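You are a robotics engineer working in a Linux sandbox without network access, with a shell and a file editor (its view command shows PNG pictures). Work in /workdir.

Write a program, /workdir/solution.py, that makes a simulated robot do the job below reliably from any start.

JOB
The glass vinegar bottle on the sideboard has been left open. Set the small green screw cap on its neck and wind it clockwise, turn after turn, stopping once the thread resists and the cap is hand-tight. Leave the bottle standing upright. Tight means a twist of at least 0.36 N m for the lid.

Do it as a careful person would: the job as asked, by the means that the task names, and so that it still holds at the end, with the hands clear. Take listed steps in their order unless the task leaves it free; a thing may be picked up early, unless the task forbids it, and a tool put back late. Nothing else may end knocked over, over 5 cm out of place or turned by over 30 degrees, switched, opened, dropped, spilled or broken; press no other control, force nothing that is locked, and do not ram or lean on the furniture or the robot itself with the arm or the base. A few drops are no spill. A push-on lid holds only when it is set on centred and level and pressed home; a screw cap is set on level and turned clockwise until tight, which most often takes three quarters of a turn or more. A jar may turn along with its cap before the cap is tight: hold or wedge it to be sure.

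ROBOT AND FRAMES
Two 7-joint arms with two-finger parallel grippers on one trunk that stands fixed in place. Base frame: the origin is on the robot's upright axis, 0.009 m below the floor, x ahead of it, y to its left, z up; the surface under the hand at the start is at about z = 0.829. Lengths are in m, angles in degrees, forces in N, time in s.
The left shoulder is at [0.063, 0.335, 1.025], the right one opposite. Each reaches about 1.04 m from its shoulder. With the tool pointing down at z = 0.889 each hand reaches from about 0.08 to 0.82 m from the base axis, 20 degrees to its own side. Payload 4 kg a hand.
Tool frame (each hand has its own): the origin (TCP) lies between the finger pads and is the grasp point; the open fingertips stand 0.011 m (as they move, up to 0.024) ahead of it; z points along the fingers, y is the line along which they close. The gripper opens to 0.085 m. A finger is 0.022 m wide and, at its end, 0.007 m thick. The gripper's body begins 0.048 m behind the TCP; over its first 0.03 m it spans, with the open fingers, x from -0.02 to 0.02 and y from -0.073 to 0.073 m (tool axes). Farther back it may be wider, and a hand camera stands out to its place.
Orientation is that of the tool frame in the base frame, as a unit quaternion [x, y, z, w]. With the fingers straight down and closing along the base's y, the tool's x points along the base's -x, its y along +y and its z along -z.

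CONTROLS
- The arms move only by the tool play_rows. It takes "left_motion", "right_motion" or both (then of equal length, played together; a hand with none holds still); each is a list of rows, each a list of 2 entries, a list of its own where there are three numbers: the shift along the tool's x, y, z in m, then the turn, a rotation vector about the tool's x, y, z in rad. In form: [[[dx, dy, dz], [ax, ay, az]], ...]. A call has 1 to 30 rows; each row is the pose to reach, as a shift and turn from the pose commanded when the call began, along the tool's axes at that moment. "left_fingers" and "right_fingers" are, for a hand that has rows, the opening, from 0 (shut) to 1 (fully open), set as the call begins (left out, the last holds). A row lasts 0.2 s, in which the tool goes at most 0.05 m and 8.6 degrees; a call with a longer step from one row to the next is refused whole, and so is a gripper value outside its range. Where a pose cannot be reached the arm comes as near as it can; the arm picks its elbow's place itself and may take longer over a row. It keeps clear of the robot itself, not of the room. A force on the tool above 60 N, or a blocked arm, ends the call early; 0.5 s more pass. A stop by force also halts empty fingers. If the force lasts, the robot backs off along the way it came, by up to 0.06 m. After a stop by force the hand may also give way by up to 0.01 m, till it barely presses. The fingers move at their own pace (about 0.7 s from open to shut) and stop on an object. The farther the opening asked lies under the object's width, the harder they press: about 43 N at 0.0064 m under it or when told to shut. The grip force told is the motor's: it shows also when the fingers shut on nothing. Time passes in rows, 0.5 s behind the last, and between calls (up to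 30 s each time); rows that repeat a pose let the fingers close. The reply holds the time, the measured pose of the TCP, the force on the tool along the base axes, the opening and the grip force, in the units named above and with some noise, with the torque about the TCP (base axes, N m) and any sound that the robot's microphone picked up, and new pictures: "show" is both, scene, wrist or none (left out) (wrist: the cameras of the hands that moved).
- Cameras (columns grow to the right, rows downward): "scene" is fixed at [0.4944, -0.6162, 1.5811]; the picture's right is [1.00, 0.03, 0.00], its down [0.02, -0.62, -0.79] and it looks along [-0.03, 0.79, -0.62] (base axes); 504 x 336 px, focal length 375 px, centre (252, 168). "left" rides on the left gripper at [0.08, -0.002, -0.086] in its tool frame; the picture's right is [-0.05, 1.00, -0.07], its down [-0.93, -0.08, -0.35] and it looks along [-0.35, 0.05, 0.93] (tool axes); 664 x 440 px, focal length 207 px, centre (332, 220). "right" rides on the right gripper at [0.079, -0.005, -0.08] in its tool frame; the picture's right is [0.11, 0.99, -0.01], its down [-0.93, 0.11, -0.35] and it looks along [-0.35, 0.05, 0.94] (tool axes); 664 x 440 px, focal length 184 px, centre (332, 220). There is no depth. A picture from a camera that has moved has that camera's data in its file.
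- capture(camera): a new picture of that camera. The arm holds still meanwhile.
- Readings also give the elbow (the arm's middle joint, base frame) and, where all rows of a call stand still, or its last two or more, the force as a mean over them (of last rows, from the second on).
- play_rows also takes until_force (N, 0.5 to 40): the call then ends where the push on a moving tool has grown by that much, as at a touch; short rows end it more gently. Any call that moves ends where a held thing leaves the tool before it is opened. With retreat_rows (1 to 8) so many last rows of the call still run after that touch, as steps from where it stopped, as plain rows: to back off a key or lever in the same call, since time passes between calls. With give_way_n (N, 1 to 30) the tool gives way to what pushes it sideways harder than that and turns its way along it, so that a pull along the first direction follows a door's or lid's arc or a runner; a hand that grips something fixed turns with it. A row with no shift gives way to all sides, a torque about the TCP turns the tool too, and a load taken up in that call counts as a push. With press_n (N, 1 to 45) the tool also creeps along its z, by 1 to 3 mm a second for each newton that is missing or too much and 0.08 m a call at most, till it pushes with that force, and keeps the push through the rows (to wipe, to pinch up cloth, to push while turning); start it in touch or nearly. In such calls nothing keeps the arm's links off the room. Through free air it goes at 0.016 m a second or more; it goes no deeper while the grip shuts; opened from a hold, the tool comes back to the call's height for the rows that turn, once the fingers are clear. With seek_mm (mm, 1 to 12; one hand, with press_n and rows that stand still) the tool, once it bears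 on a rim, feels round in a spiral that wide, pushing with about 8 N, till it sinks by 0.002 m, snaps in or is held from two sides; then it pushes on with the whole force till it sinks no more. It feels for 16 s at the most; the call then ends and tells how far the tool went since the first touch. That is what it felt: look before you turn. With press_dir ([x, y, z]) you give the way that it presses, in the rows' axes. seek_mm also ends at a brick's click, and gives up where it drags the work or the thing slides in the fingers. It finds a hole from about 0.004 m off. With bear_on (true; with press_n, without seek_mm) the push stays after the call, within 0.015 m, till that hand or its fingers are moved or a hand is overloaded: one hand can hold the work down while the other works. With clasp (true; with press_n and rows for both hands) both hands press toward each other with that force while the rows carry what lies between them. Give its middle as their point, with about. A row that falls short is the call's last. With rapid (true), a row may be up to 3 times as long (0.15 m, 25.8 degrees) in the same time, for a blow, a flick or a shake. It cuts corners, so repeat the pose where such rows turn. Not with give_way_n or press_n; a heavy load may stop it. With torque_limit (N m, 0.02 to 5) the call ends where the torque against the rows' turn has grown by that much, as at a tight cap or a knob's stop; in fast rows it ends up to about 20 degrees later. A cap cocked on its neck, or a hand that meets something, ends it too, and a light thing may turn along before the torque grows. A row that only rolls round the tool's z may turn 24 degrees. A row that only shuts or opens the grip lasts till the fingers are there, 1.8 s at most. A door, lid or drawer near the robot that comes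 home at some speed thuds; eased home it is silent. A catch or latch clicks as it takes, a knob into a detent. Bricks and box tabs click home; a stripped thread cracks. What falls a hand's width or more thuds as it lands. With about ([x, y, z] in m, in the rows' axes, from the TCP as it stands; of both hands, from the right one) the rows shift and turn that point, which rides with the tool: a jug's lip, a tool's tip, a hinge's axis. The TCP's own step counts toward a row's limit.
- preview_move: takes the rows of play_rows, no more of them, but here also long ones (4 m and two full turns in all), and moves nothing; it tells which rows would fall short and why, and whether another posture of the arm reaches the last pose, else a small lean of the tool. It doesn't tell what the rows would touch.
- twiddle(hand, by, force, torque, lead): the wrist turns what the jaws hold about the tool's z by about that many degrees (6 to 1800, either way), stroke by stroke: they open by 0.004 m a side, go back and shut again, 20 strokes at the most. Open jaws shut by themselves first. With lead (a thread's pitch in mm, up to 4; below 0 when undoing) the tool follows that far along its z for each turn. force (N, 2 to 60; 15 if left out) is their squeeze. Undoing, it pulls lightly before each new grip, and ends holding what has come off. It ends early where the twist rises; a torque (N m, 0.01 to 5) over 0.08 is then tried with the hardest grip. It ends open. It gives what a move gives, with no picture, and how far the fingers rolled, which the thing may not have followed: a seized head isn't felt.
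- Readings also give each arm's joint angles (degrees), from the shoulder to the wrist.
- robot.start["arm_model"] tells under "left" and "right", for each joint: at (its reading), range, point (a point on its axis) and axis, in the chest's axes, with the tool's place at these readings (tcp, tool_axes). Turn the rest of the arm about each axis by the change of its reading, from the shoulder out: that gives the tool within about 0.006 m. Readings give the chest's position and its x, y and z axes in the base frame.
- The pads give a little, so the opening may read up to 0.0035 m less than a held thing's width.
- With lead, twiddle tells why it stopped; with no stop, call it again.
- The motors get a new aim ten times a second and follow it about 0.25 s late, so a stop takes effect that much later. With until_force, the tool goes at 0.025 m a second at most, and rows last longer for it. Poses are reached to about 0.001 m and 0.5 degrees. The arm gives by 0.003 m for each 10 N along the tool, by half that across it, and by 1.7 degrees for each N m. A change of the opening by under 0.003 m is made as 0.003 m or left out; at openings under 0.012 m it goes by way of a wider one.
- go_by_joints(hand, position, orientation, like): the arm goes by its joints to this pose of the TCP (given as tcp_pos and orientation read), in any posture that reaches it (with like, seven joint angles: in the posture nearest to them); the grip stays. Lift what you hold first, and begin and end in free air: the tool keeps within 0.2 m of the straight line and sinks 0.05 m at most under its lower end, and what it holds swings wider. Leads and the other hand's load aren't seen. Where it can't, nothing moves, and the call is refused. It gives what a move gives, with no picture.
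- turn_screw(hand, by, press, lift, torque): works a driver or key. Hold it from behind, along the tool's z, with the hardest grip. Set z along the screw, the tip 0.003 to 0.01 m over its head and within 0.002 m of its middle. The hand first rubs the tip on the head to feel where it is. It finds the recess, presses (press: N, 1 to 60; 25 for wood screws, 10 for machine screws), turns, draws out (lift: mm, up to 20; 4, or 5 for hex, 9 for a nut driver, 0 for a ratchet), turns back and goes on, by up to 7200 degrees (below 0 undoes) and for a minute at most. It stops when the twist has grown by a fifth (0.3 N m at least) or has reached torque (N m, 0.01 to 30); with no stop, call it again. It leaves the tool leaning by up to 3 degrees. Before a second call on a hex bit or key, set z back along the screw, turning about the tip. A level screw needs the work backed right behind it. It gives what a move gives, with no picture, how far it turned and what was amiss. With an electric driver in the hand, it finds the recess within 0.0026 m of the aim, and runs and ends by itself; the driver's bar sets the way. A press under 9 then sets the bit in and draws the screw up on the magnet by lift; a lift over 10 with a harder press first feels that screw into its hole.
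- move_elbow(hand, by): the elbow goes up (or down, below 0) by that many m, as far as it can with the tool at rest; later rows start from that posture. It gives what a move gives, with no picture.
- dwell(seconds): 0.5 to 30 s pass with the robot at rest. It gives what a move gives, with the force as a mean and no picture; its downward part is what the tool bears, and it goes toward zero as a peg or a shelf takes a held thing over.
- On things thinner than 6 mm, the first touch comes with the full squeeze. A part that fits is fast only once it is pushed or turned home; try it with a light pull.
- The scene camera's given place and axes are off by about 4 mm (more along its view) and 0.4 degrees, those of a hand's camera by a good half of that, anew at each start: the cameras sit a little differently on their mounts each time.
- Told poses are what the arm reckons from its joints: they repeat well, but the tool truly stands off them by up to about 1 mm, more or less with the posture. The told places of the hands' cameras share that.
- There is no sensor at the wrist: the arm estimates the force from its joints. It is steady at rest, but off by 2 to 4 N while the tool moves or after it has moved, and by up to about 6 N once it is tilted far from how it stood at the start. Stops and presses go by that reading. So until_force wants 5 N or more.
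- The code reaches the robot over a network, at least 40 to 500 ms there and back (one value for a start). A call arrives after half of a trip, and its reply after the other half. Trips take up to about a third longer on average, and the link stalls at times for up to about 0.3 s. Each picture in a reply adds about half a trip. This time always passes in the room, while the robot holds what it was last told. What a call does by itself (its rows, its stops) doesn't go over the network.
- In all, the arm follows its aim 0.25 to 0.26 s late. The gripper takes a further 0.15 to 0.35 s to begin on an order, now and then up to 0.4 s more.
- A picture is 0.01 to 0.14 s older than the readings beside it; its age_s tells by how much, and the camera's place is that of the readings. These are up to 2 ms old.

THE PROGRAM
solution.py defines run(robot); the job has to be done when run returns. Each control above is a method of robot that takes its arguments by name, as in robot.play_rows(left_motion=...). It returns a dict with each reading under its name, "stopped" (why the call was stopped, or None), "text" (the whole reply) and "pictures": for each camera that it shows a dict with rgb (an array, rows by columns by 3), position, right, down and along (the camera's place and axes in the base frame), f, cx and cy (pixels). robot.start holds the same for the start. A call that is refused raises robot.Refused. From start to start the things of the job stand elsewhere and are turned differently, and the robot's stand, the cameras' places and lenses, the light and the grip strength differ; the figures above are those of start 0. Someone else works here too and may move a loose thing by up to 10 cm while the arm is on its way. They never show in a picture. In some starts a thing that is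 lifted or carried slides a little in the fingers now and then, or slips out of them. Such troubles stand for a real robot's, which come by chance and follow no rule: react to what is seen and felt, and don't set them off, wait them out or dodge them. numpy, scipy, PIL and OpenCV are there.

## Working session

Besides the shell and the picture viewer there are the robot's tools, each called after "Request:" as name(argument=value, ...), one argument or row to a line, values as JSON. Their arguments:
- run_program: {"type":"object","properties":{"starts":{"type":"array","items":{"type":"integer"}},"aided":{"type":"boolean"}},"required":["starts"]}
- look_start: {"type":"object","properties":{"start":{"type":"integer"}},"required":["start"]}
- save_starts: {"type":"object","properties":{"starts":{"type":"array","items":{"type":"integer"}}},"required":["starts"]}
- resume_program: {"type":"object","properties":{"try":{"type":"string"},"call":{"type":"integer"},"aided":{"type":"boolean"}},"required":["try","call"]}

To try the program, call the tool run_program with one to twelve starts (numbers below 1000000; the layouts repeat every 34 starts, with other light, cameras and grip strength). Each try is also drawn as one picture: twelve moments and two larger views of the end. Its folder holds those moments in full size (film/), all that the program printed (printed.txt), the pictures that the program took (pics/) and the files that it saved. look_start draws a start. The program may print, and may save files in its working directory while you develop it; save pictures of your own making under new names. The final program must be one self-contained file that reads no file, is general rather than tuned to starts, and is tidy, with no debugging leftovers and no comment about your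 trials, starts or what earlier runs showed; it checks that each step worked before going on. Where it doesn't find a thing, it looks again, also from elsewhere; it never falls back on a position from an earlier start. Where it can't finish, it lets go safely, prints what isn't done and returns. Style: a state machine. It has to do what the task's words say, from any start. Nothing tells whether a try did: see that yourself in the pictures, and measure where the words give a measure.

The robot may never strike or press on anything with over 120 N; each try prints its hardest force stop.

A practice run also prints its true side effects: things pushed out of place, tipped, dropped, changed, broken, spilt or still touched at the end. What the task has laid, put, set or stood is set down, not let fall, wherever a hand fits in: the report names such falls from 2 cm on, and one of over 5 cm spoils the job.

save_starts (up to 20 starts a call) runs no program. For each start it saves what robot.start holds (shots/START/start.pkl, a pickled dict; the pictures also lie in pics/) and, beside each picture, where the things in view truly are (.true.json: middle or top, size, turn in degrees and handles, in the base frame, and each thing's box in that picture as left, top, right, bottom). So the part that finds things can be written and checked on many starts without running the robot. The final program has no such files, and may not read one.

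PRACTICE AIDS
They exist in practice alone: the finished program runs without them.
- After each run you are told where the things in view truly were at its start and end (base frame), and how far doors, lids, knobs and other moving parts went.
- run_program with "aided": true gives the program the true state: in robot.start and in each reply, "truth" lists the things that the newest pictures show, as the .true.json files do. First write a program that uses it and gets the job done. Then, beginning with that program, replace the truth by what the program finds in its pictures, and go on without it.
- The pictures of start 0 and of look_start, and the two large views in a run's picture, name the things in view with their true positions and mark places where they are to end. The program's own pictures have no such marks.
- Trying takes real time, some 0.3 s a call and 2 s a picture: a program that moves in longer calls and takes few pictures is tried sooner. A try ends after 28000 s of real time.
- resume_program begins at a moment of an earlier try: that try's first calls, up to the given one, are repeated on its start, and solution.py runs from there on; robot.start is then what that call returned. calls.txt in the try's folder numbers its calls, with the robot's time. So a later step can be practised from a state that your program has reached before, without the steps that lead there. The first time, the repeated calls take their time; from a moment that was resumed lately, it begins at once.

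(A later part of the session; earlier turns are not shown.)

```bash
cd /workdir; cat src/p4_body.py src/p5_scene.py
```

```text
# ---------------------------------------------------------------- moving

ROWS_PER_CALL = 30
PADS_SEEN = 0.5


class Body:
    """The robot's arms and cameras, with the newest readings and the poses last commanded (aims)."""

    def __init__(self, robot):
        self.robot, self.readings = robot, dict(robot.start)
        chest = np.array(robot.start["chest position"])
        self.chains = {hand: Chain(robot.start["arm_model"][hand], chest) for hand in HANDS}
        self.aims = {hand: self.pose(hand) for hand in HANDS}
        self.camera_errors = {hand: np.zeros(3) for hand in HANDS}

    def call(self, control, **arguments):
        try:
            reply = getattr(self.robot, control)(**arguments)
        except self.robot.Refused as refusal:
            raise Setback(f"{control} was refused: {refusal}") from refusal
        self.readings.update(reply)
        return reply

    def reading(self, hand, name):
        return np.array(self.readings[f"{hand}_{name}"], float)

    def pose(self, hand):
        return self.reading(hand, "tcp_pos"), Rotation.from_quat(self.reading(hand, "orientation")).as_matrix()

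    def balls(self, hand):
        return arm_balls(*self.pose(hand), self.reading(hand, "elbow"), self.reading(hand, "width"))

    def view(self, camera, picture):
        arms = [self.balls(hand) for hand in HANDS]
        if camera not in HANDS:
            return View(picture, arms)
        pose = self.pose(camera)
        return View({**picture, "position": picture["position"] - pose[1] @ self.camera_errors[camera]}, arms, pose)

    def look(self, camera):
        return self.view(camera, self.call("capture", camera=camera)["pictures"][camera])

    def calibrate(self, hand, views):
        """Learn from views with the fingers fully open where a hand's camera sits, and correct them."""
        error, match = camera_error(views)
        if match > PADS_SEEN:
            self.camera_errors[hand] += error
            for view in views:
                view.origin -= view.hand_pose[1] @ error

    def play(self, hand, poses, **options):
        """Command poses, one a row; tell why the robot stopped early, if it did."""
        for first in range(0, len(poses), ROWS_PER_CALL):
            (tcp, axes), batch = self.aims[hand], poses[first:first + ROWS_PER_CALL]
            rows = [[((to - tcp) @ axes).tolist(), turn_between(axes, turned).tolist()] for to, turned in batch]
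            stopped = self.call("play_rows", **{f"{hand}_motion": rows}, **options)["stopped"]
            self.aims[hand] = self.pose(hand) if stopped else batch[-1]
            if stopped:
                return stopped
        return None

    def feel(self, hand, poses, **options):
        """Command poses that the springy arm may be held back from; tell the height it came to."""
        stopped = self.play(hand, poses, **options)
        if stopped:
            raise Setback(f"the {hand} arm {stopped}")
        return self.pose(hand)[0][2]

    def follow(self, hand, poses, tolerance):
        """Go through poses in free air, and correct the last until it is met within the tolerance."""
        goal = poses[-1]
        for _ in range(3):
            self.feel(hand, poses + [goal])
            tcp, axes = self.pose(hand)
            miss = max(length(goal[0] - tcp), 0.08 * length(turn_between(axes, goal[1])))
            if miss < tolerance:
                return
            self.aims[hand], poses = (tcp, axes), straight((tcp, axes), goal)
            if miss > 0.015:
                break
        if miss > tolerance + 0.002:
            raise Setback(f"the {hand} arm fell short by {1000 * miss:.0f} mm")

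    def glide(self, hand, goal, step=0.02, tolerance=0.004):
        self.follow(hand, straight(self.aims[hand], goal, step), tolerance)

    def touch_down(self, hand, pose):
        """Go to a pose and on downward until the hand is held up; ease off and tell the height of the touch."""
        for depth in np.arange(0.002, 0.027, 0.002):
            goal = shifted(pose, -depth * UP)
            height = self.feel(hand, straight(self.aims[hand], goal, 0.005) + [goal])
            if height > goal[0][2] + 0.0016:
                self.play(hand, [shifted(pose, (height + 0.002 - pose[0][2]) * UP)] * 3)
                return height
        raise Setback(f"the {hand} hand feels nothing under it")

    def set_fingers(self, hand, opening):
        """Open or shut the fingers, and tell the width at which they came to rest."""
        self.play(hand, [self.aims[hand]], **{f"{hand}_fingers": opening / FULL_OPENING})
        for _ in range(4):
            width = float(self.reading(hand, "width"))
            if abs(width - opening) < 0.003 or self.reading(hand, "finger_force") > 15 and opening < width:
                break
            self.call("dwell", seconds=0.5)
        return float(self.reading(hand, "width"))

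    def swing(self, hand, joints, seems_free=False):
        """Go to a posture joint by joint. A way that the robot declines but that seems free is felt along slowly."""
        chain, start = self.chains[hand], self.reading(hand, "joint angles")
        tcp, axes = chain.forward(joints)[:2]
        try:
            stopped = self.call("go_by_joints", hand=hand, position=tcp.tolist(), like=joints.tolist(),
                                orientation=Rotation.from_matrix(axes).as_quat().tolist())["stopped"]
        except Setback:
            if not seems_free:
                raise
            poses = [self.aims[hand]]
            for between in np.linspace(start, joints, int(length(joints - start) / 6) + 2)[1:]:
                poses += straight(poses[-1], chain.forward(between)[:2], 0.02)
            stopped = self.play(hand, poses[1:], until_force=15)
        self.aims[hand] = self.pose(hand)
        if stopped or length(self.aims[hand][0] - tcp) > 0.01:
            raise Setback(f"the {hand} arm {stopped or 'fell short'}")

    def travel(self, hand, goal, room, posts, work_poses=()):
        """Go to a pose by a short way that keeps clear of the room, these posts and the other arm.

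        The wrist ends up wound in the way that suits the work poses that are to follow.
        """
        if len(straight(self.pose(hand), goal, 0.005)) == 1:
            return
        now = self.reading(hand, "joint angles")
        router = Router(room, posts, hand, self.reading(hand, "width"), self.balls(OTHER[hand]))
        for joints in router.way(now, self.chains[hand].joints_before([goal, *work_poses], now)):
            self.swing(hand, joints, seems_free=True)


# ---------------------------------------------------------------- what is where

Bystander = namedtuple("Bystander", "score least tiers")
BYSTANDERS = (Bystander(water_bottle_score, 0.25, ((0.033, 0.165), (0.02, 0.22))),
              Bystander(spray_bottle_score, 0.25, ((0.09, 0.23),)),
              Bystander(bowl_score, 0.3, ((BOWL_RADIUS, BOWL_HEIGHT),)))
CAP_SEEN, BOTTLE_SEEN, COLLAR_SEEN, TOP_SEEN, BOX_SEEN = 0.35, 0.22, 0.12, 0.35, 0.2
MOVED = 0.012
ON_SIDE_DOUBT = 1.7  # among so many ways to lie on its side, one may fit well by chance
STEEP = np.sin(np.radians(60))  # in flatter views a cap on its side has the outline of an upright one


def showing_cap(views, centre):
    return [view for view in views if cap_score([view], centre[None])[0] > 0.25]


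class Scene:
    """Where the sideboard and the feet of the things on it are, as far as they have been seen."""

    def __init__(self, chains):
        self.chains = chains
        self.top = self.box = self.bottle = self.cap = None
        self.cap_axis, self.cap_doubts = UP, 0.0  # how the cap lies, and what speaks against each of CAP_AXES
        self.bystanders = {}
        self.touched = self.capped = False

    @property
    def height(self):
        return self.top.centre[2]

    def room(self):
        posts = [(foot, *tier) for kind, foot in self.bystanders.items() for tier in kind.tiers]
        return Room(self.chains, self.top, self.box, posts)

    def read(self, views):
        """Look for everything on the whole top; tell what is missing, if anything is."""
        if not self.touched and not self.find_top(views):
            return "the sideboard with the cap on it"
        for kind in BYSTANDERS:
            foot, score = locate(kind.score, views, self.top.spots(0.025, 0.01))
            if score > kind.least:
                self.bystanders[kind] = foot
        spots = self.top.spots(0.025, 0.005)
        bare = locate(open_bottle_score, views, spots)
        capped = locate(capped_bottle_score, views, spots) if self.capped else (None, 0.0)
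        if max(bare[1], capped[1]) < BOTTLE_SEEN:
            return "the upright vinegar bottle"
        self.capped = capped[1] > bare[1]
        self.bottle = capped[0] if self.capped else bare[0]
        return None if self.capped or self.find_loose_cap(views) else "the cap"

    def find_loose_cap(self, views):
        """Find the cap on the top or, where it may have fallen, on the box."""
        best, searches = CAP_SEEN, [(self.top, views)]
        if self.box:
            searches = [(self.top, [view.without(self.box.corners(BOX_HEIGHT)) for view in views]), (self.box, views)]
        for slab, showing in searches:
            cap, score = find_cap(showing, [slab.centre[2]])
            if score > best and slab.outside(cap) < 0.01:
                best = score
                self.place_cap(np.r_[cap[:2], slab.centre[2]], self.cap_axis)
        return best > CAP_SEEN

    def find_top(self, views):
        """Find the top, whose height the cap gives away, and the box on it."""
        cap, score = find_cap(views, np.arange(*TOP_HEIGHTS, 0.004))
        if score < CAP_SEEN or len(showing_cap(views, cap)) < 2:
            return False
        foot = fit_cap(showing_cap(views, cap), cap, ANY_WAY)[0] - CAP_HEIGHT / 2 * UP
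        top, score = find_slab(views, foot, TOP_SIZE, reach=1.3, turn_step=1, dark=1.0)
        if score < TOP_SEEN:
            return False
        box, score = find_slab(views, top.centre + BOX_HEIGHT * UP, BOX_SIZE, reach=0.8, turn_step=2, dark=0.0)
        self.top, self.cap, self.box = top, foot, box if score > BOX_SEEN else None
        return True

    def touch(self, height):
        """Take over the top's height as it was felt."""
        rise, self.touched = (height - self.height) * UP, True
        self.top, self.box = (slab and slab._replace(centre=slab.centre + rise) for slab in (self.top, self.box))
        self.cap, self.bottle = self.cap + rise, self.bottle + rise

    def follow_bottle(self, views):
        """Find the bottle anew near its place, and tell whether it has been moved."""
        spots = self.top.spots(0.02, 0.003)
        spots = spots[length(spots - self.bottle) < 0.15]
        foot, score = locate(capped_bottle_score if self.capped else open_bottle_score, views, spots)
        if score < BOTTLE_SEEN:
            raise Setback(f"the {'capped' if self.capped else 'open'} bottle is not to be seen where it stood")
        moved, self.bottle = length(foot - self.bottle) > MOVED, foot
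        return moved

    def place_cap(self, foot, axis):
        """Note that the cap has come to lie anew."""
        self.cap, self.cap_axis, self.cap_doubts = foot, axis, 0.0

    def follow_cap(self, view):
        """Find the lying cap anew in a close view, and tell whether it lies otherwise than was thought."""
        before, axis_before = self.cap, self.cap_axis
        cap, score = find_cap([view], [before[2]])
        if score < CAP_SEEN or length(cap - before) > 0.15:
            raise Setback("the cap is not to be seen where it lay")
        if unit(view.origin - cap)[2] > STEEP:
            self.cap_doubts += lie_misfits(view, cap, before[2]) ** 2 * np.where(CAP_AXES[:, 2], 1.0, ON_SIDE_DOUBT)
            self.cap_axis = CAP_AXES[self.cap_doubts.argmin()]
            cap = view.at_height(view.pixels(cap), cap_middle(before, self.cap_axis)[2])
            cap, misfit = fit_cap([view], cap, SIDEWAYS, self.cap_axis)
            if misfit > CAP_MISFIT:
                raise Setback("what lies there is not shaped like the cap")
        self.cap = np.r_[cap[:2], before[2]]
        return length(self.cap - before) > MOVED or self.cap_axis @ axis_before < 0.96
```

```bash
cd /workdir; head -250 src/p6_job.py
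```

```text
# ---------------------------------------------------------------- the job

MOST_EFFORT, SPARE_EFFORT, SETBACK_EFFORT = 130, 40, 8  # in states run; the spare is for leaving things safe
LEAST_SINK, MOST_SINK = 0.007, 0.0155
SPIRAL_PITCH = 0.0008
THREAD_LEAD = 0.0032
LEAST_TURN, MOST_TURN = 135.0, 900.0
AIMED_TWIST, ENOUGH_TWIST = 0.62, 0.46  # N m, both well over the 0.36 that counts as tight
FELT_TWIST, TWIST_PER_DEGREE = 0.2, 0.03
ARM_GIVE = 1.7  # degrees per N m


class State(Enum):
    SURVEY = auto()
    PLAN = auto()
    MOVE_BOTTLE = auto()
    MOVE_CAP = auto()
    PICK_CAP = auto()
    HOLD_BOTTLE = auto()
    SEAT_CAP = auto()
    WIND = auto()
    UNSEAT_CAP = auto()
    LET_GO = auto()
    RETURN_BOTTLE = auto()
    CHECK = auto()
    CLEAR_HANDS = auto()
    PUT_CAP_BACK = auto()
    REST = auto()
    DONE = auto()


def spiral():
    """Level offsets, a millimetre apart, that wind outward from nought."""
    sweep = np.sqrt(np.arange(1, 161) * 4 * np.pi * 0.001 / SPIRAL_PITCH)
    return SPIRAL_PITCH * sweep[:, None] / (2 * np.pi) * level(np.degrees(sweep))


class Job:
    """The state machine: each state is a method that does its step, checks it and names the next state."""

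    def __init__(self, robot):
        self.body = Body(robot)
        self.scene = Scene(self.body.chains)
        self.first_views = {camera: [self.body.view(camera, picture)]
                            for camera, picture in robot.start["pictures"].items()}
        self.work = self.shift = None
        self.bottle_grip = None  # the grip of the hand that is round the bottle
        self.cap_grip = None  # the grip of the hand that is round the cap
        self.cap_in_hand = None  # the middle of a carried cap, in the tool frame
        self.home, self.home_turn = None, 0.0  # where a shifted bottle belongs, and the turn back
        self.turned, self.twist = 0.0, 0.0
        self.surveys = self.effort = 0
        self.checked = False

    def run(self):
        state = State.SURVEY
        while state is not State.DONE and self.effort < MOST_EFFORT + SPARE_EFFORT:
            self.effort += 1
            try:
                state = getattr(self, state.name.lower())()
            except Setback as setback:
                self.note_setback(state, setback)
                state = State.CLEAR_HANDS
        self.report()

    def note_setback(self, state, what):
        print(f"{state.name}: {what}")
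        self.effort += SETBACK_EFFORT

    def report(self):
        if not self.scene.capped:
            print("Not done: the cap is not on the bottle.")
        elif not self.tight:
            print("Not done: the cap is on the bottle, but not wound tight.")
        else:
            print(f"The cap is wound on by {self.turned:.0f} degrees, to a twist of {self.twist:.2f} N m.")
            if not self.checked:
                print("Not done: the capped bottle has not been seen standing upright at the end.")
        if self.home is not None:
            print("Not done: the bottle is not back in its place.")

    @property
    def tight(self):
        return self.scene.capped and self.twist > ENOUGH_TWIST

    @property
    def exhausted(self):
        return self.effort > MOST_EFFORT

    # ---- getting about and looking

    def travel(self, hand, goal, *work_poses):
        posts = [] if self.scene.bottle is None else bottle_posts(self.scene.bottle)
        self.body.travel(hand, goal, self.scene.room(), posts, work_poses)

    def park(self, hand):
        if self.scene.top:
            self.travel(hand, rest_pose(hand))

    def look_round(self):
        """Views from high up near the trunk, from other places each time; they also calibrate the cameras."""
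        body, views = self.body, self.first_views.pop("scene", None) or [self.body.look("scene")]
        stance, self.surveys = self.surveys, self.surveys + 1
        innermost_first = sorted(HANDS, key=lambda hand: -length(body.pose(hand)[0] - rest_pose(hand, aside=1.0)[0]))
        for hand in innermost_first:
            body.set_fingers(hand, FULL_OPENING)
            own = self.first_views.pop(hand, [])
            for pose in (survey_pose(hand, stance), rest_pose(hand)):
                body.swing(hand, body.chains[hand].joints_for(*pose))
                own.append(body.look(hand))
            body.calibrate(hand, own)
            views += own
        return views

    def look_over(self, place):
        hand, pose = plan_viewpoint(self.scene.room(), place)
        self.park(OTHER[hand])
        self.travel(hand, pose)
        return self.body.look(hand)

    # ---- handling the bottle

    def holds_bottle(self):
        return abs(self.body.reading(self.bottle_grip.hand, "width") - 2 * BOTTLE_RADIUS) < 0.008

    def take_bottle(self, grip):
        """Grip the bottle; tell False, without touching it, if it has been moved."""
        body, scene, hand = self.body, self.scene, grip.hand
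        body.set_fingers(hand, FULL_OPENING)
        self.travel(hand, lookout_pose(scene.bottle, grip), bottle_pose(scene.bottle, *grip[1:]))
        views = [body.look(hand)]
        if scene.follow_bottle(views):
            return False
        body.glide(hand, backed(bottle_pose(scene.bottle, *grip[1:]), STAND_OFF))
        views.append(body.look(hand))
        if scene.follow_bottle(views):
            return False
        self.bottle_grip = grip
        body.glide(hand, bottle_pose(scene.bottle, *grip[1:]), step=0.01, tolerance=0.0015)
        body.set_fingers(hand, 0.0)
        if not self.holds_bottle():
            raise Setback("the fingers did not close on the bottle")
        return True

    def leave_bottle(self):
        """Stand the bottle on the top if it is lifted, open the fingers and draw back."""
        body, scene, (hand, *_, height) = self.body, self.scene, self.bottle_grip
        if self.holds_bottle():
            scene.bottle = np.r_[body.pose(hand)[0][:2], scene.height]
            body.play(hand, straight(body.aims[hand], (scene.bottle + height * UP, body.aims[hand][1]), 0.002))
        if body.set_fingers(hand, FULL_OPENING) < FULL_OPENING - 0.006:
            raise Setback("the fingers round the bottle did not open")
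        body.glide(hand, backed((scene.bottle + height * UP, body.aims[hand][1]), STAND_OFF), step=0.012)
        self.bottle_grip = None

    def carry_bottle(self, shift):
        """Move the bottle along, barely off the top; tell False, without touching it, if it has been moved."""
        body, hand = self.body, shift.take.hand
        self.park(OTHER[hand])
        if not self.take_bottle(shift.take):
            return False
        if self.home is None:
            self.home = self.scene.bottle
        goal = bottle_pose(np.r_[shift.target[:2], self.scene.height + 0.01], *shift.leave[1:])
        lifted = shifted(body.aims[hand], 0.01 * UP)
        for stop in [lifted] + straight(lifted, goal, 0.014):
            self.home_turn += tool_heading(body.aims[hand][1]) - tool_heading(stop[1])
            height = body.feel(hand, straight(body.aims[hand], stop, 0.005))
            if height > stop[0][2] + 0.0025 or not self.holds_bottle():
                raise Setback("the bottle has slid in the fingers")
        if length((body.pose(hand)[0] - goal[0])[:2]) > MOVED:
            raise Setback("the bottle did not come along")
        self.leave_bottle()
        return True

    # ---- handling the cap

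    def holds_cap(self):
        return CAP_HEIGHT - 0.005 < self.body.reading(self.cap_grip.hand, "width") < 2 * CAP_RADIUS + 0.006

    def shut_on_cap(self):
        self.body.set_fingers(self.cap_grip.hand, 0.0)
        if not self.holds_cap():
            raise Setback("the fingers did not close on the cap")

    def see_cap(self, view, guess, shifts):
        """The middle of the upright cap between the fingers, which has shifted from the guess in two given ways."""
        spots = guess + lattice(np.zeros(3), (0.004, 0.03, 0), 0.002)[:, :2] @ shifts
        start = peak(lambda centres: cap_score([view], centres), spots, (0.008, 0.008, 0), 0.002)[0]
        start = guess + np.linalg.solve(np.c_[shifts.T, start - view.origin], start - guess)[:2] @ shifts
        cap, misfit = fit_cap([view], start, shifts)
        if misfit > CAP_MISFIT:
            raise Setback("the cap is not to be seen upright between the fingers")
        return cap

    def take_cap(self, grip):
        """Pick the cap off the top; tell False, without touching it, if it lies otherwise than was thought."""
        body, scene, (hand, heading, pitch, _) = self.body, self.scene, grip
        self.park(OTHER[hand])
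        body.set_fingers(hand, CAP_OPENING)
        pose = cap_pose(scene.cap, heading, pitch)
        self.travel(hand, cap_approach(pose)[0], pose)
        if scene.follow_cap(body.look(hand)):
            return False
        body.glide(hand, cap_approach(cap_pose(scene.cap, heading, pitch))[1])
        view = body.look(hand)
        if scene.follow_cap(view):
            return False
        self.cap_grip = grip
        if not scene.touched:
            felt = body.touch_down(hand, shifted(cap_pose(scene.cap, heading, pitch), 0.005 * UP))
            scene.touch(felt - pad_depth(CAP_OPENING, pitch))
            scene.follow_cap(view)
        body.glide(hand, cap_pose(scene.cap, heading, pitch), step=0.006, tolerance=0.0015)
        self.shut_on_cap()
        tcp, axes = body.pose(hand)
        self.cap_in_hand = (cap_middle(scene.cap, scene.cap_axis) - tcp) @ axes * (1, 0, 1)
        body.glide(hand, shifted(body.aims[hand], 0.04 * UP))
        if not self.holds_cap():
            raise Setback("the cap did not come up with the hand")
        return True

    def set_cap_down(self, foot, grip, axis=UP):
        """Carry the cap to a foot on the top, lower it till it rests with its axis as given, and let go."""
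        body, hand, axes = self.body, grip.hand, attitude(grip.heading, grip.pitch)
        tcp = cap_middle(foot, axis) - axes @ self.cap_in_hand
        tcp[2] = max(tcp[2], foot[2] + pad_depth(2 * CAP_RADIUS, grip.pitch))
        self.travel(hand, (tcp + 0.04 * UP, axes), (tcp, axes))
        felt = body.touch_down(hand, (tcp + 0.004 * UP, axes))
        body.play(hand, [(np.r_[tcp[:2], felt], axes)])
        self.leave_cap()

    def leave_cap(self):
        """Open the fingers round the cap and raise them clear of it."""
        body, hand = self.body, self.cap_grip.hand
        if body.set_fingers(hand, CAP_OPENING) < CAP_OPENING - 0.006:
            raise Setback("the fingers round the cap did not open")
        self.cap_grip = self.cap_in_hand = None
        body.glide(hand, shifted(body.pose(hand), 0.045 * UP), step=0.01)

    def neck_pose(self, rise, back=0.0, heading=None):
        """The winding hand's pose that has the cap this far above and short of the bottle's mouth."""
        heading = self.work.stroke[0] if heading is None else heading
        foot = self.scene.bottle + (BOTTLE_HEIGHT + rise) * UP - back * level(heading)
        return cap_pose(foot, heading, self.work.pick.pitch)

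    def bottle_twist(self, count):
        """The twist on the bottle, up to a constant, by how far the holding arm gives to it."""
        headings = []
        for _ in range(count):
```

```bash
cd /workdir; tail -n +251 src/p6_job.py
```

```text
            self.body.call("dwell", seconds=0.5)
            headings.append(tool_heading(self.body.pose(self.bottle_grip.hand)[1]))
        return -np.mean(headings) / ARM_GIVE

    def stroke(self, first, last, resistance=0.0):
        """Turn the cap from one heading to another, or until it is tight; tell the twist after each step.

        The steps shorten as the twist grows, or the resistance that the stroke before has met.
        """
        body, scene, (hand, _, pitch, _) = self.body, self.scene, self.cap_grip
        body.set_fingers(hand, CAP_OPENING)
        body.glide(hand, cap_pose(scene.cap, first, pitch), step=0.01, tolerance=0.0015)
        slack = self.bottle_twist(3)
        self.shut_on_cap()
        heading, twists = first, [0.0]
        while abs(heading - last) > 1 and twists[-1] < AIMED_TWIST:
            most = np.clip((AIMED_TWIST + 0.05 - max(twists[-1], resistance)) / TWIST_PER_DEGREE, 3, 15)
            step = np.clip(heading - last, -most, most)
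            heading, self.turned = heading - step, self.turned + step
            scene.cap = scene.cap - (self.turned < 360) * THREAD_LEAD * step / 360 * UP
            body.feel(hand, straight(body.aims[hand], cap_pose(scene.cap - 0.002 * UP, heading, pitch)))
            if not self.holds_bottle() or not self.holds_cap():
                raise Setback("a hand has lost its hold")
            twists.append(self.bottle_twist(2) - slack)
        return twists

    # ---- the states

    def survey(self):
        """Find the sideboard and all that is on it, first from afar and then from above."""
        if self.exhausted:
            return State.REST if self.home is None else State.RETURN_BOTTLE
        scene = self.scene
        self.rest()
        views = self.look_round()
        missing = scene.read(views)
        if scene.top:
            places = [place for place in (scene.cap, scene.bottle) if place is not None]
            if missing:
                places += [scene.top.centre + along * level(scene.top.heading) for along in (0.35, 0.0, -0.35)]
            missing = scene.read(views + [self.look_over(place) for place in places])
        if missing:
            raise Setback(f"{missing} is not in sight")
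        return State.PLAN

    def plan(self):
        """Choose hands and grips, or else what has to be moved first."""
        scene, room, carried = self.scene, self.scene.room(), self.cap_in_hand is not None
        if self.exhausted:
            return State.CLEAR_HANDS
        if self.tight:
            return State.RETURN_BOTTLE
        lying = None if carried or scene.capped else scene.cap
        if lying is not None and scene.cap_axis[2] < 0.5:
            return State.MOVE_CAP
        self.work = plan_work(room, scene.bottle, lying, self.cap_grip)
        if carried:
            return State.HOLD_BOTTLE if self.work.room > LEAST_ROOM else State.PUT_CAP_BACK
        if self.work.room < FAIR_ROOM:
            self.shift = plan_better_place(room, scene.bottle, lying)
            if self.shift and self.shift.room > max(self.work.room, -LEAST_ROOM) + LEAST_ROOM:
                return State.MOVE_BOTTLE
        if self.work.room > -LEAST_ROOM:
            return State.HOLD_BOTTLE if scene.capped else State.PICK_CAP
        if scene.capped:
            raise Setback("the hands have no room at the bottle")
        return State.MOVE_CAP

    def move_bottle(self):
        """Stand the bottle where both hands can work at it."""
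        self.carry_bottle(self.shift)
        return State.PLAN

    def move_cap(self):
        """Tip over a cap that does not lie open end down, or fetch it from where it is hard to get at."""
        scene = self.scene
        move = plan_cap_move(scene.room(), scene.cap, scene.cap_axis, scene.bottle)
        if move.room < -MOST_OVERLAP or scene.cap_axis[2] > 0.5 and length(move.target - move.source) < 0.03:
            raise Setback("the hands have no room to bring the cap to the bottle")
        if self.take_cap(move.take):
            axis = attitude(*move.leave[1:3]) @ attitude(*move.take[1:3]).T @ scene.cap_axis
            scene.place_cap(np.r_[move.target[:2], scene.height], axis)
            self.set_cap_down(scene.cap, move.leave, axis)
        return State.PLAN

    def pick_cap(self):
        return State.HOLD_BOTTLE if self.take_cap(self.work.pick) else State.PLAN

    def hold_bottle(self):
        """Bring the winding hand near, and grip the bottle with the other."""
        scene, work = self.scene, self.work
        self.park(work.hold.hand)
        self.travel(work.pick.hand, plan_wait(scene.room(), work, scene.bottle),
                    *(self.neck_pose(-LEAST_SINK, heading=heading) for heading in work.stroke))
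        if not self.take_bottle(work.hold):
            return State.PLAN
        if not scene.capped:
            return State.SEAT_CAP
        self.body.set_fingers(work.pick.hand, CAP_OPENING)
        self.body.glide(work.pick.hand, self.neck_pose(0.015))
        scene.cap = scene.bottle + (CAPPED_HEIGHT - CAP_HEIGHT / 2) * UP
        return State.WIND

    def seat_cap(self):
        """Feel for the bottle's mouth, slip the cap level over it, and let go once it sits."""
        body, scene, hand = self.body, self.scene, self.cap_grip.hand
        body.glide(hand, self.neck_pose(0.018, back=0.06))
        view = body.look(hand)
        tcp, axes = view.hand_pose
        self.cap_in_hand = (self.see_cap(view, tcp + axes @ self.cap_in_hand, axes.T[1:]) - tcp) @ axes
        foot, score = locate(collar_score, [view], scene.bottle[None])
        collar_seen = score > COLLAR_SEEN and length(foot - scene.bottle) < 0.007
        mouth = (foot if collar_seen else scene.bottle) + BOTTLE_HEIGHT * UP

        axes = body.aims[hand][1]
        off_centre = cap_middle(mouth) - axes @ self.cap_in_hand - 0.0045 * level(self.work.stroke[0])
        body.glide(hand, (off_centre + 0.014 * UP, axes), step=0.01, tolerance=0.001)
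        rim = body.touch_down(hand, (off_centre + 0.005 * UP, axes))
        view = body.look(hand)
        tcp = view.hand_pose[0]
        guess = np.r_[(tcp + axes @ self.cap_in_hand)[:2], cap_middle(mouth)[2] + tcp[2] - rim]
        cap = self.see_cap(view, guess, level(self.work.stroke[0] + np.array([90, 0])))
        self.cap_in_hand = (cap - tcp) @ axes

        on_rim = (np.r_[(tcp + mouth - cap)[:2], rim], axes)
        body.glide(hand, shifted(on_rim, 0.003 * UP), step=0.003, tolerance=0.0008)
        pressed = shifted(on_rim, -0.004 * UP)
        for offsets in (np.zeros((2, 3)), *np.split(spiral(), 20)):
            if body.feel(hand, [shifted(pressed, offset) for offset in offsets]) < rim - 0.002:
                break
        else:
            raise Setback("the cap does not slip over the neck")
        home = (np.r_[body.pose(hand)[0][:2], rim - 0.018], axes)
        sunk = rim - body.feel(hand, straight(body.aims[hand], home, 0.003) + [home])
        if not LEAST_SINK < sunk < MOST_SINK:
            raise Setback(f"the cap sank by {1000 * sunk:.0f} mm and does not sit on the neck")
        tcp = body.pose(hand)[0]
        body.play(hand, [(tcp, axes)])
        scene.cap, scene.capped = tcp + axes @ self.cap_in_hand - CAP_HEIGHT / 2 * UP, True
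        self.cap_in_hand, self.turned, self.twist = None, 0.0, 0.0
        body.set_fingers(hand, CAP_OPENING)
        return State.WIND

    def wind(self):
        """Wind the cap clockwise, stroke after stroke, until the thread resists."""
        scene, self.cap_grip = self.scene, self.work.pick
        cap = self.see_cap(self.body.look(self.cap_grip.hand), cap_middle(scene.cap), SIDEWAYS)
        if length((cap - scene.bottle)[:2]) > MOVED:
            raise Setback("the cap is not on the neck")
        scene.cap, twists = cap - CAP_HEIGHT / 2 * UP, [self.twist]
        while self.turned < MOST_TURN and not self.tight:
            twists = self.stroke(*self.work.stroke, resistance=twists[-1])
            self.twist = twists[-1] if twists[-1] > AIMED_TWIST else min(twists[-4:])
        if self.turned >= LEAST_TURN and self.twist > FELT_TWIST:
            return State.LET_GO
        self.note_setback(State.WIND, "the thread jams" if self.tight else "the thread does not take hold")
        self.twist = 0.0
        return State.CLEAR_HANDS if self.exhausted else State.UNSEAT_CAP

    def unseat_cap(self):
        """Wind back a cap that jams or does not take hold, and lift it off to set it on anew."""
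        body, hand = self.body, self.cap_grip.hand
        end = self.turned - min(self.turned, 360.0) - 30.0
        while self.turned > end:
            self.stroke(*self.work.stroke[::-1])
        tcp, axes = seated = body.pose(hand)
        if body.feel(hand, straight(seated, shifted(seated, 0.008 * UP), 0.002)) < tcp[2] + 0.0065:
            body.play(hand, [seated] * 2)
            raise Setback("the cap does not come off the neck")
        self.cap_in_hand, self.scene.capped = (cap_middle(self.scene.cap) - tcp) @ axes, False
        body.glide(hand, shifted(seated, 0.035 * UP), step=0.005)
        return State.SEAT_CAP

    def let_go(self):
        """Take the hand off the cap, then the other off the bottle."""
        winder = self.cap_grip.hand
        self.leave_cap()
        self.park(winder)
        self.leave_bottle()
        return State.RETURN_BOTTLE

    def return_bottle(self):
        """Put a shifted bottle back where it stood, turned as it was."""
        if self.home is not None:
            shift = plan_shift(self.scene.room(), self.scene.bottle, self.home, turn=self.home_turn)
            if shift.room > -LEAST_ROOM:
                if not self.carry_bottle(shift):
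                    return State.PLAN
                self.home, self.home_turn = None, 0.0
        return State.CHECK

    def check(self):
        """See, with the hands off it, that the bottle stands upright with the cap on top."""
        view = self.look_over(self.scene.bottle)
        self.rest()
        self.scene.follow_bottle([view] + [self.body.look(hand) for hand in HANDS])
        self.checked = True
        return State.DONE

    def clear_hands(self):
        """After a setback, get the hands off the things; a carried cap stays in the fingers."""
        body = self.body
        if self.cap_in_hand is not None and self.holds_cap():
            body.glide(self.cap_grip.hand, shifted(body.pose(self.cap_grip.hand), 0.035 * UP), step=0.005)
        elif self.cap_grip:
            if self.cap_in_hand is not None:
                self.scene.cap = np.r_[body.pose(self.cap_grip.hand)[0][:2], self.scene.height]
            self.leave_cap()
        if self.bottle_grip:
            self.leave_bottle()
        return State.PUT_CAP_BACK if self.cap_grip else State.SURVEY

    def put_cap_back(self):
        """Lay a carried cap on a free spot, so that the hands can start afresh."""
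        scene = self.scene
        self.park(OTHER[self.cap_grip.hand])
        scene.cap, heading = plan_cap_rest(scene.room(), self.cap_grip, scene.cap, scene.bottle)
        self.set_cap_down(scene.cap, self.cap_grip._replace(heading=heading), scene.cap_axis)
        return State.SURVEY

    def rest(self):
        """Park both hands, the higher one first."""
        for hand in sorted(HANDS, key=lambda hand: -self.body.pose(hand)[0][2]):
            self.park(hand)
        return State.DONE


def run(robot):
    Job(robot).run()
```

View /workdir/runs/034_start5115/film.png

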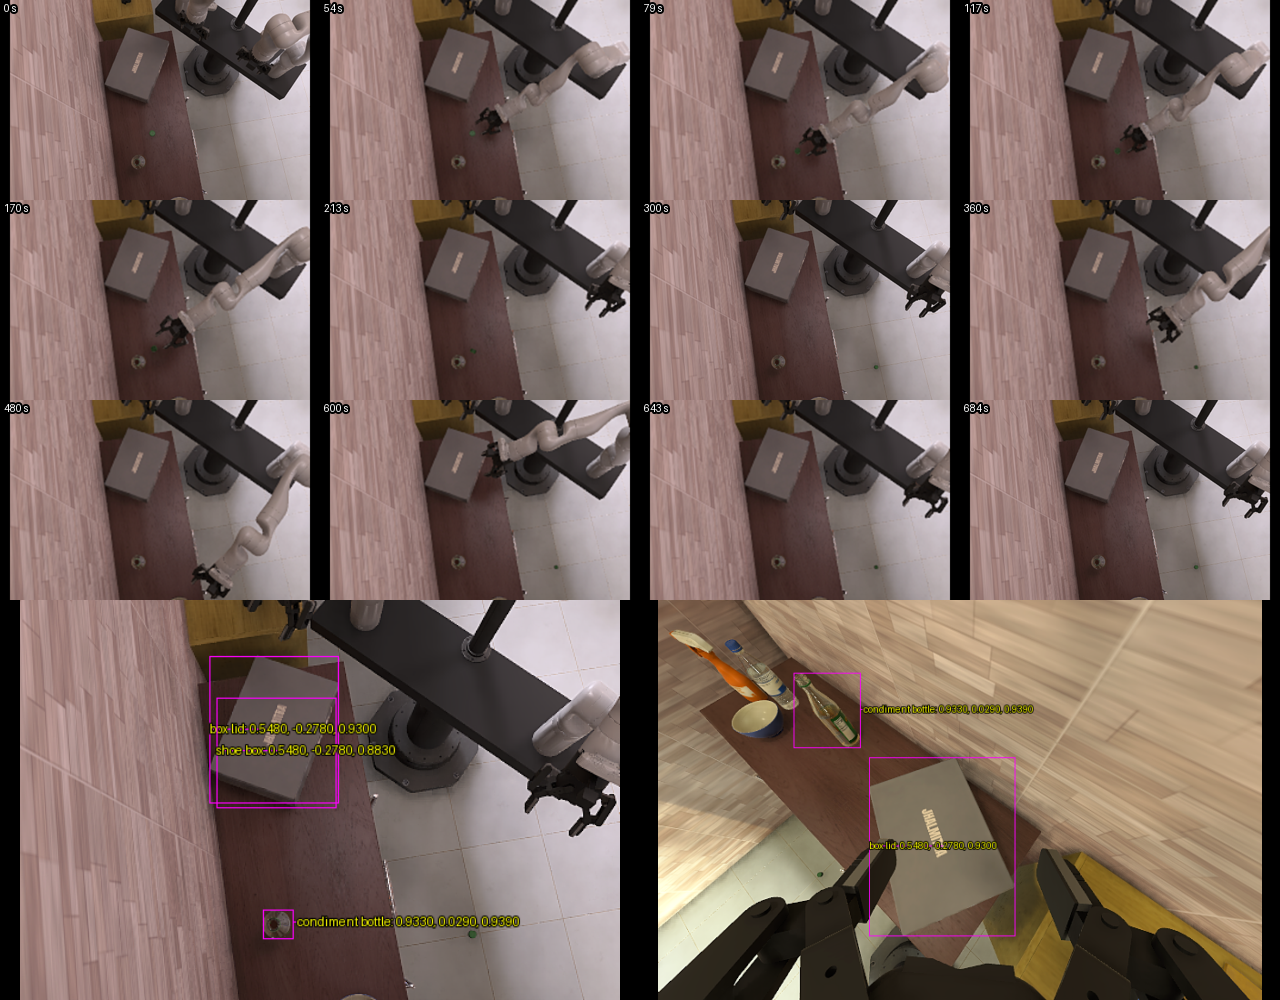

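```bash
cd /workdir; sed -n 1,135p runs/034_start5115/calls.txt | cut -c1-220; ls runs/034_start5115/pics | head -80 | tr '\n' ' '
```

```text
1 1.0 s play_rows
2 11.2 s go_by_joints
3 11.6 s capture
4 14.3 s go_by_joints
5 14.7 s capture
6 16.3 s play_rows
7 26.9 s go_by_joints
8 27.2 s capture
9 30.0 s go_by_joints
10 30.4 s capture
11 38.5 s go_by_joints
12 38.9 s capture
13 41.6 s go_by_joints
14 41.9 s capture
15 49.0 s play_rows
16 53.8 s go_by_joints
17 54.1 s capture
18 56.0 s play_rows
19 56.3 s capture
20 59.0 s play_rows
21 60.2 s play_rows
22 61.5 s play_rows
23 62.8 s play_rows
24 64.0 s play_rows
25 65.2 s play_rows
26 66.8 s play_rows
27 68.1 s play_rows
28 70.2 s play_rows
29 71.9 s play_rows
30 75.0 s go_by_joints
31 76.9 s play_rows
32 79.0 s play_rows
33 83.5 s go_by_joints
34 83.9 s capture
35 85.8 s play_rows
36 88.2 s go_by_joints
37 88.5 s capture
38 91.0 s go_by_joints
39 91.3 s capture
40 92.9 s play_rows
41 95.4 s go_by_joints
42 95.8 s capture
43 98.4 s go_by_joints
44 98.7 s capture
45 103.3 s go_by_joints
46 103.7 s capture
47 106.2 s go_by_joints
48 106.5 s capture
49 109.8 s play_rows
50 114.4 s go_by_joints
51 114.8 s capture
52 116.5 s play_rows
53 116.9 s capture
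54 118.7 s play_rows
55 119.1 s capture
56 121.7 s play_rows
57 124.0 s play_rows
58 125.6 s play_rows
59 127.6 s go_by_joints
60 136.0 s play_rows
61 138.7 s play_rows
62 139.9 s play_rows
63 141.2 s play_rows
64 142.4 s play_rows
65 143.8 s play_rows
66 145.2 s play_rows
67 146.3 s play_rows
68 147.8 s play_rows
69 149.8 s play_rows
70 151.4 s play_rows
71 157.7 s go_by_joints
72 160.4 s go_by_joints
73 160.8 s capture
74 162.5 s play_rows
75 169.6 s go_by_joints
76 172.3 s go_by_joints
77 172.7 s capture
78 174.5 s play_rows
79 174.8 s capture
80 177.3 s play_rows
81 178.9 s play_rows
82 180.6 s play_rows
83 182.5 s go_by_joints
84 190.6 s play_rows
85 193.3 s play_rows
86 194.6 s play_rows
87 195.9 s play_rows
88 197.2 s play_rows
89 198.6 s play_rows
90 199.7 s play_rows
91 201.3 s play_rows
92 203.4 s play_rows
93 205.0 s play_rows
94 213.3 s go_by_joints
95 220.1 s go_by_joints
96 220.5 s capture
97 222.4 s play_rows
98 222.7 s capture
99 225.2 s play_rows
100 226.8 s play_rows
101 228.5 s play_rows
102 236.9 s go_by_joints
103 242.8 s go_by_joints
104 245.4 s play_rows
105 246.7 s play_rows
106 248.0 s play_rows
107 249.4 s play_rows
108 250.6 s play_rows
109 252.0 s play_rows
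110 254.1 s play_rows
111 255.6 s play_rows
112 257.5 s go_by_joints
113 262.5 s go_by_joints
114 269.7 s go_by_joints
115 270.1 s capture
116 272.0 s play_rows
117 272.3 s capture
118 274.9 s play_rows
119 277.0 s play_rows
120 278.7 s play_rows
121 281.1 s go_by_joints
122 282.9 s go_by_joints
123 288.5 s play_rows
124 290.9 s play_rows
125 293.0 s play_rows
126 299.4 s go_by_joints
127 299.8 s capture
128 301.7 s play_rows
129 305.1 s go_by_joints
130 305.5 s capture
131 309.0 s go_by_joints
132 309.5 s capture
133 310.9 s play_rows
134 314.4 s go_by_joints
135 314.8 s capture
000_left.json 000_left.png 000_right.json 000_right.png 000_scene.json 000_scene.png 004_right.json 004_right.png 006_right.json 006_right.png 011_left.json 011_left.png 013_left.json 013_left.png 016_left.json 016_left.png 018_left.json 018_left.png 022_left.json 022_left.png 025_left.json 025_left.png 044_scene.json 044_scene.png 047_left.json 047_left.png 050_left.json 050_left.png 053_right.json 053_right.png 056_right.json 056_right.png 058_left.json 058_left.png 061_left.json 061_left.png 065_left.json 065_left.png 068_left.json 068_left.png 070_left.json 070_left.png 094_left.json 094_left.png 099_left.json 099_left.png 101_left.json 101_left.png 123_left.json 123_left.png 125_left.json 125_left.png 146_left.json 146_left.png 148_left.json 148_left.png 160_scene.json 160_scene.png 163_left.json 163_left.png 165_left.json 165_left.png 168_right.json 168_right.png 171_right.json 171_right.png 173_left.json 173_left.png 175_left.json 175_left.png 177_left.json 177_left.png 179_left.json 179_left.png 181_left.json 181_left.png 184_scene.json 184_scene.png 187_left.json 187_left.png 
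```

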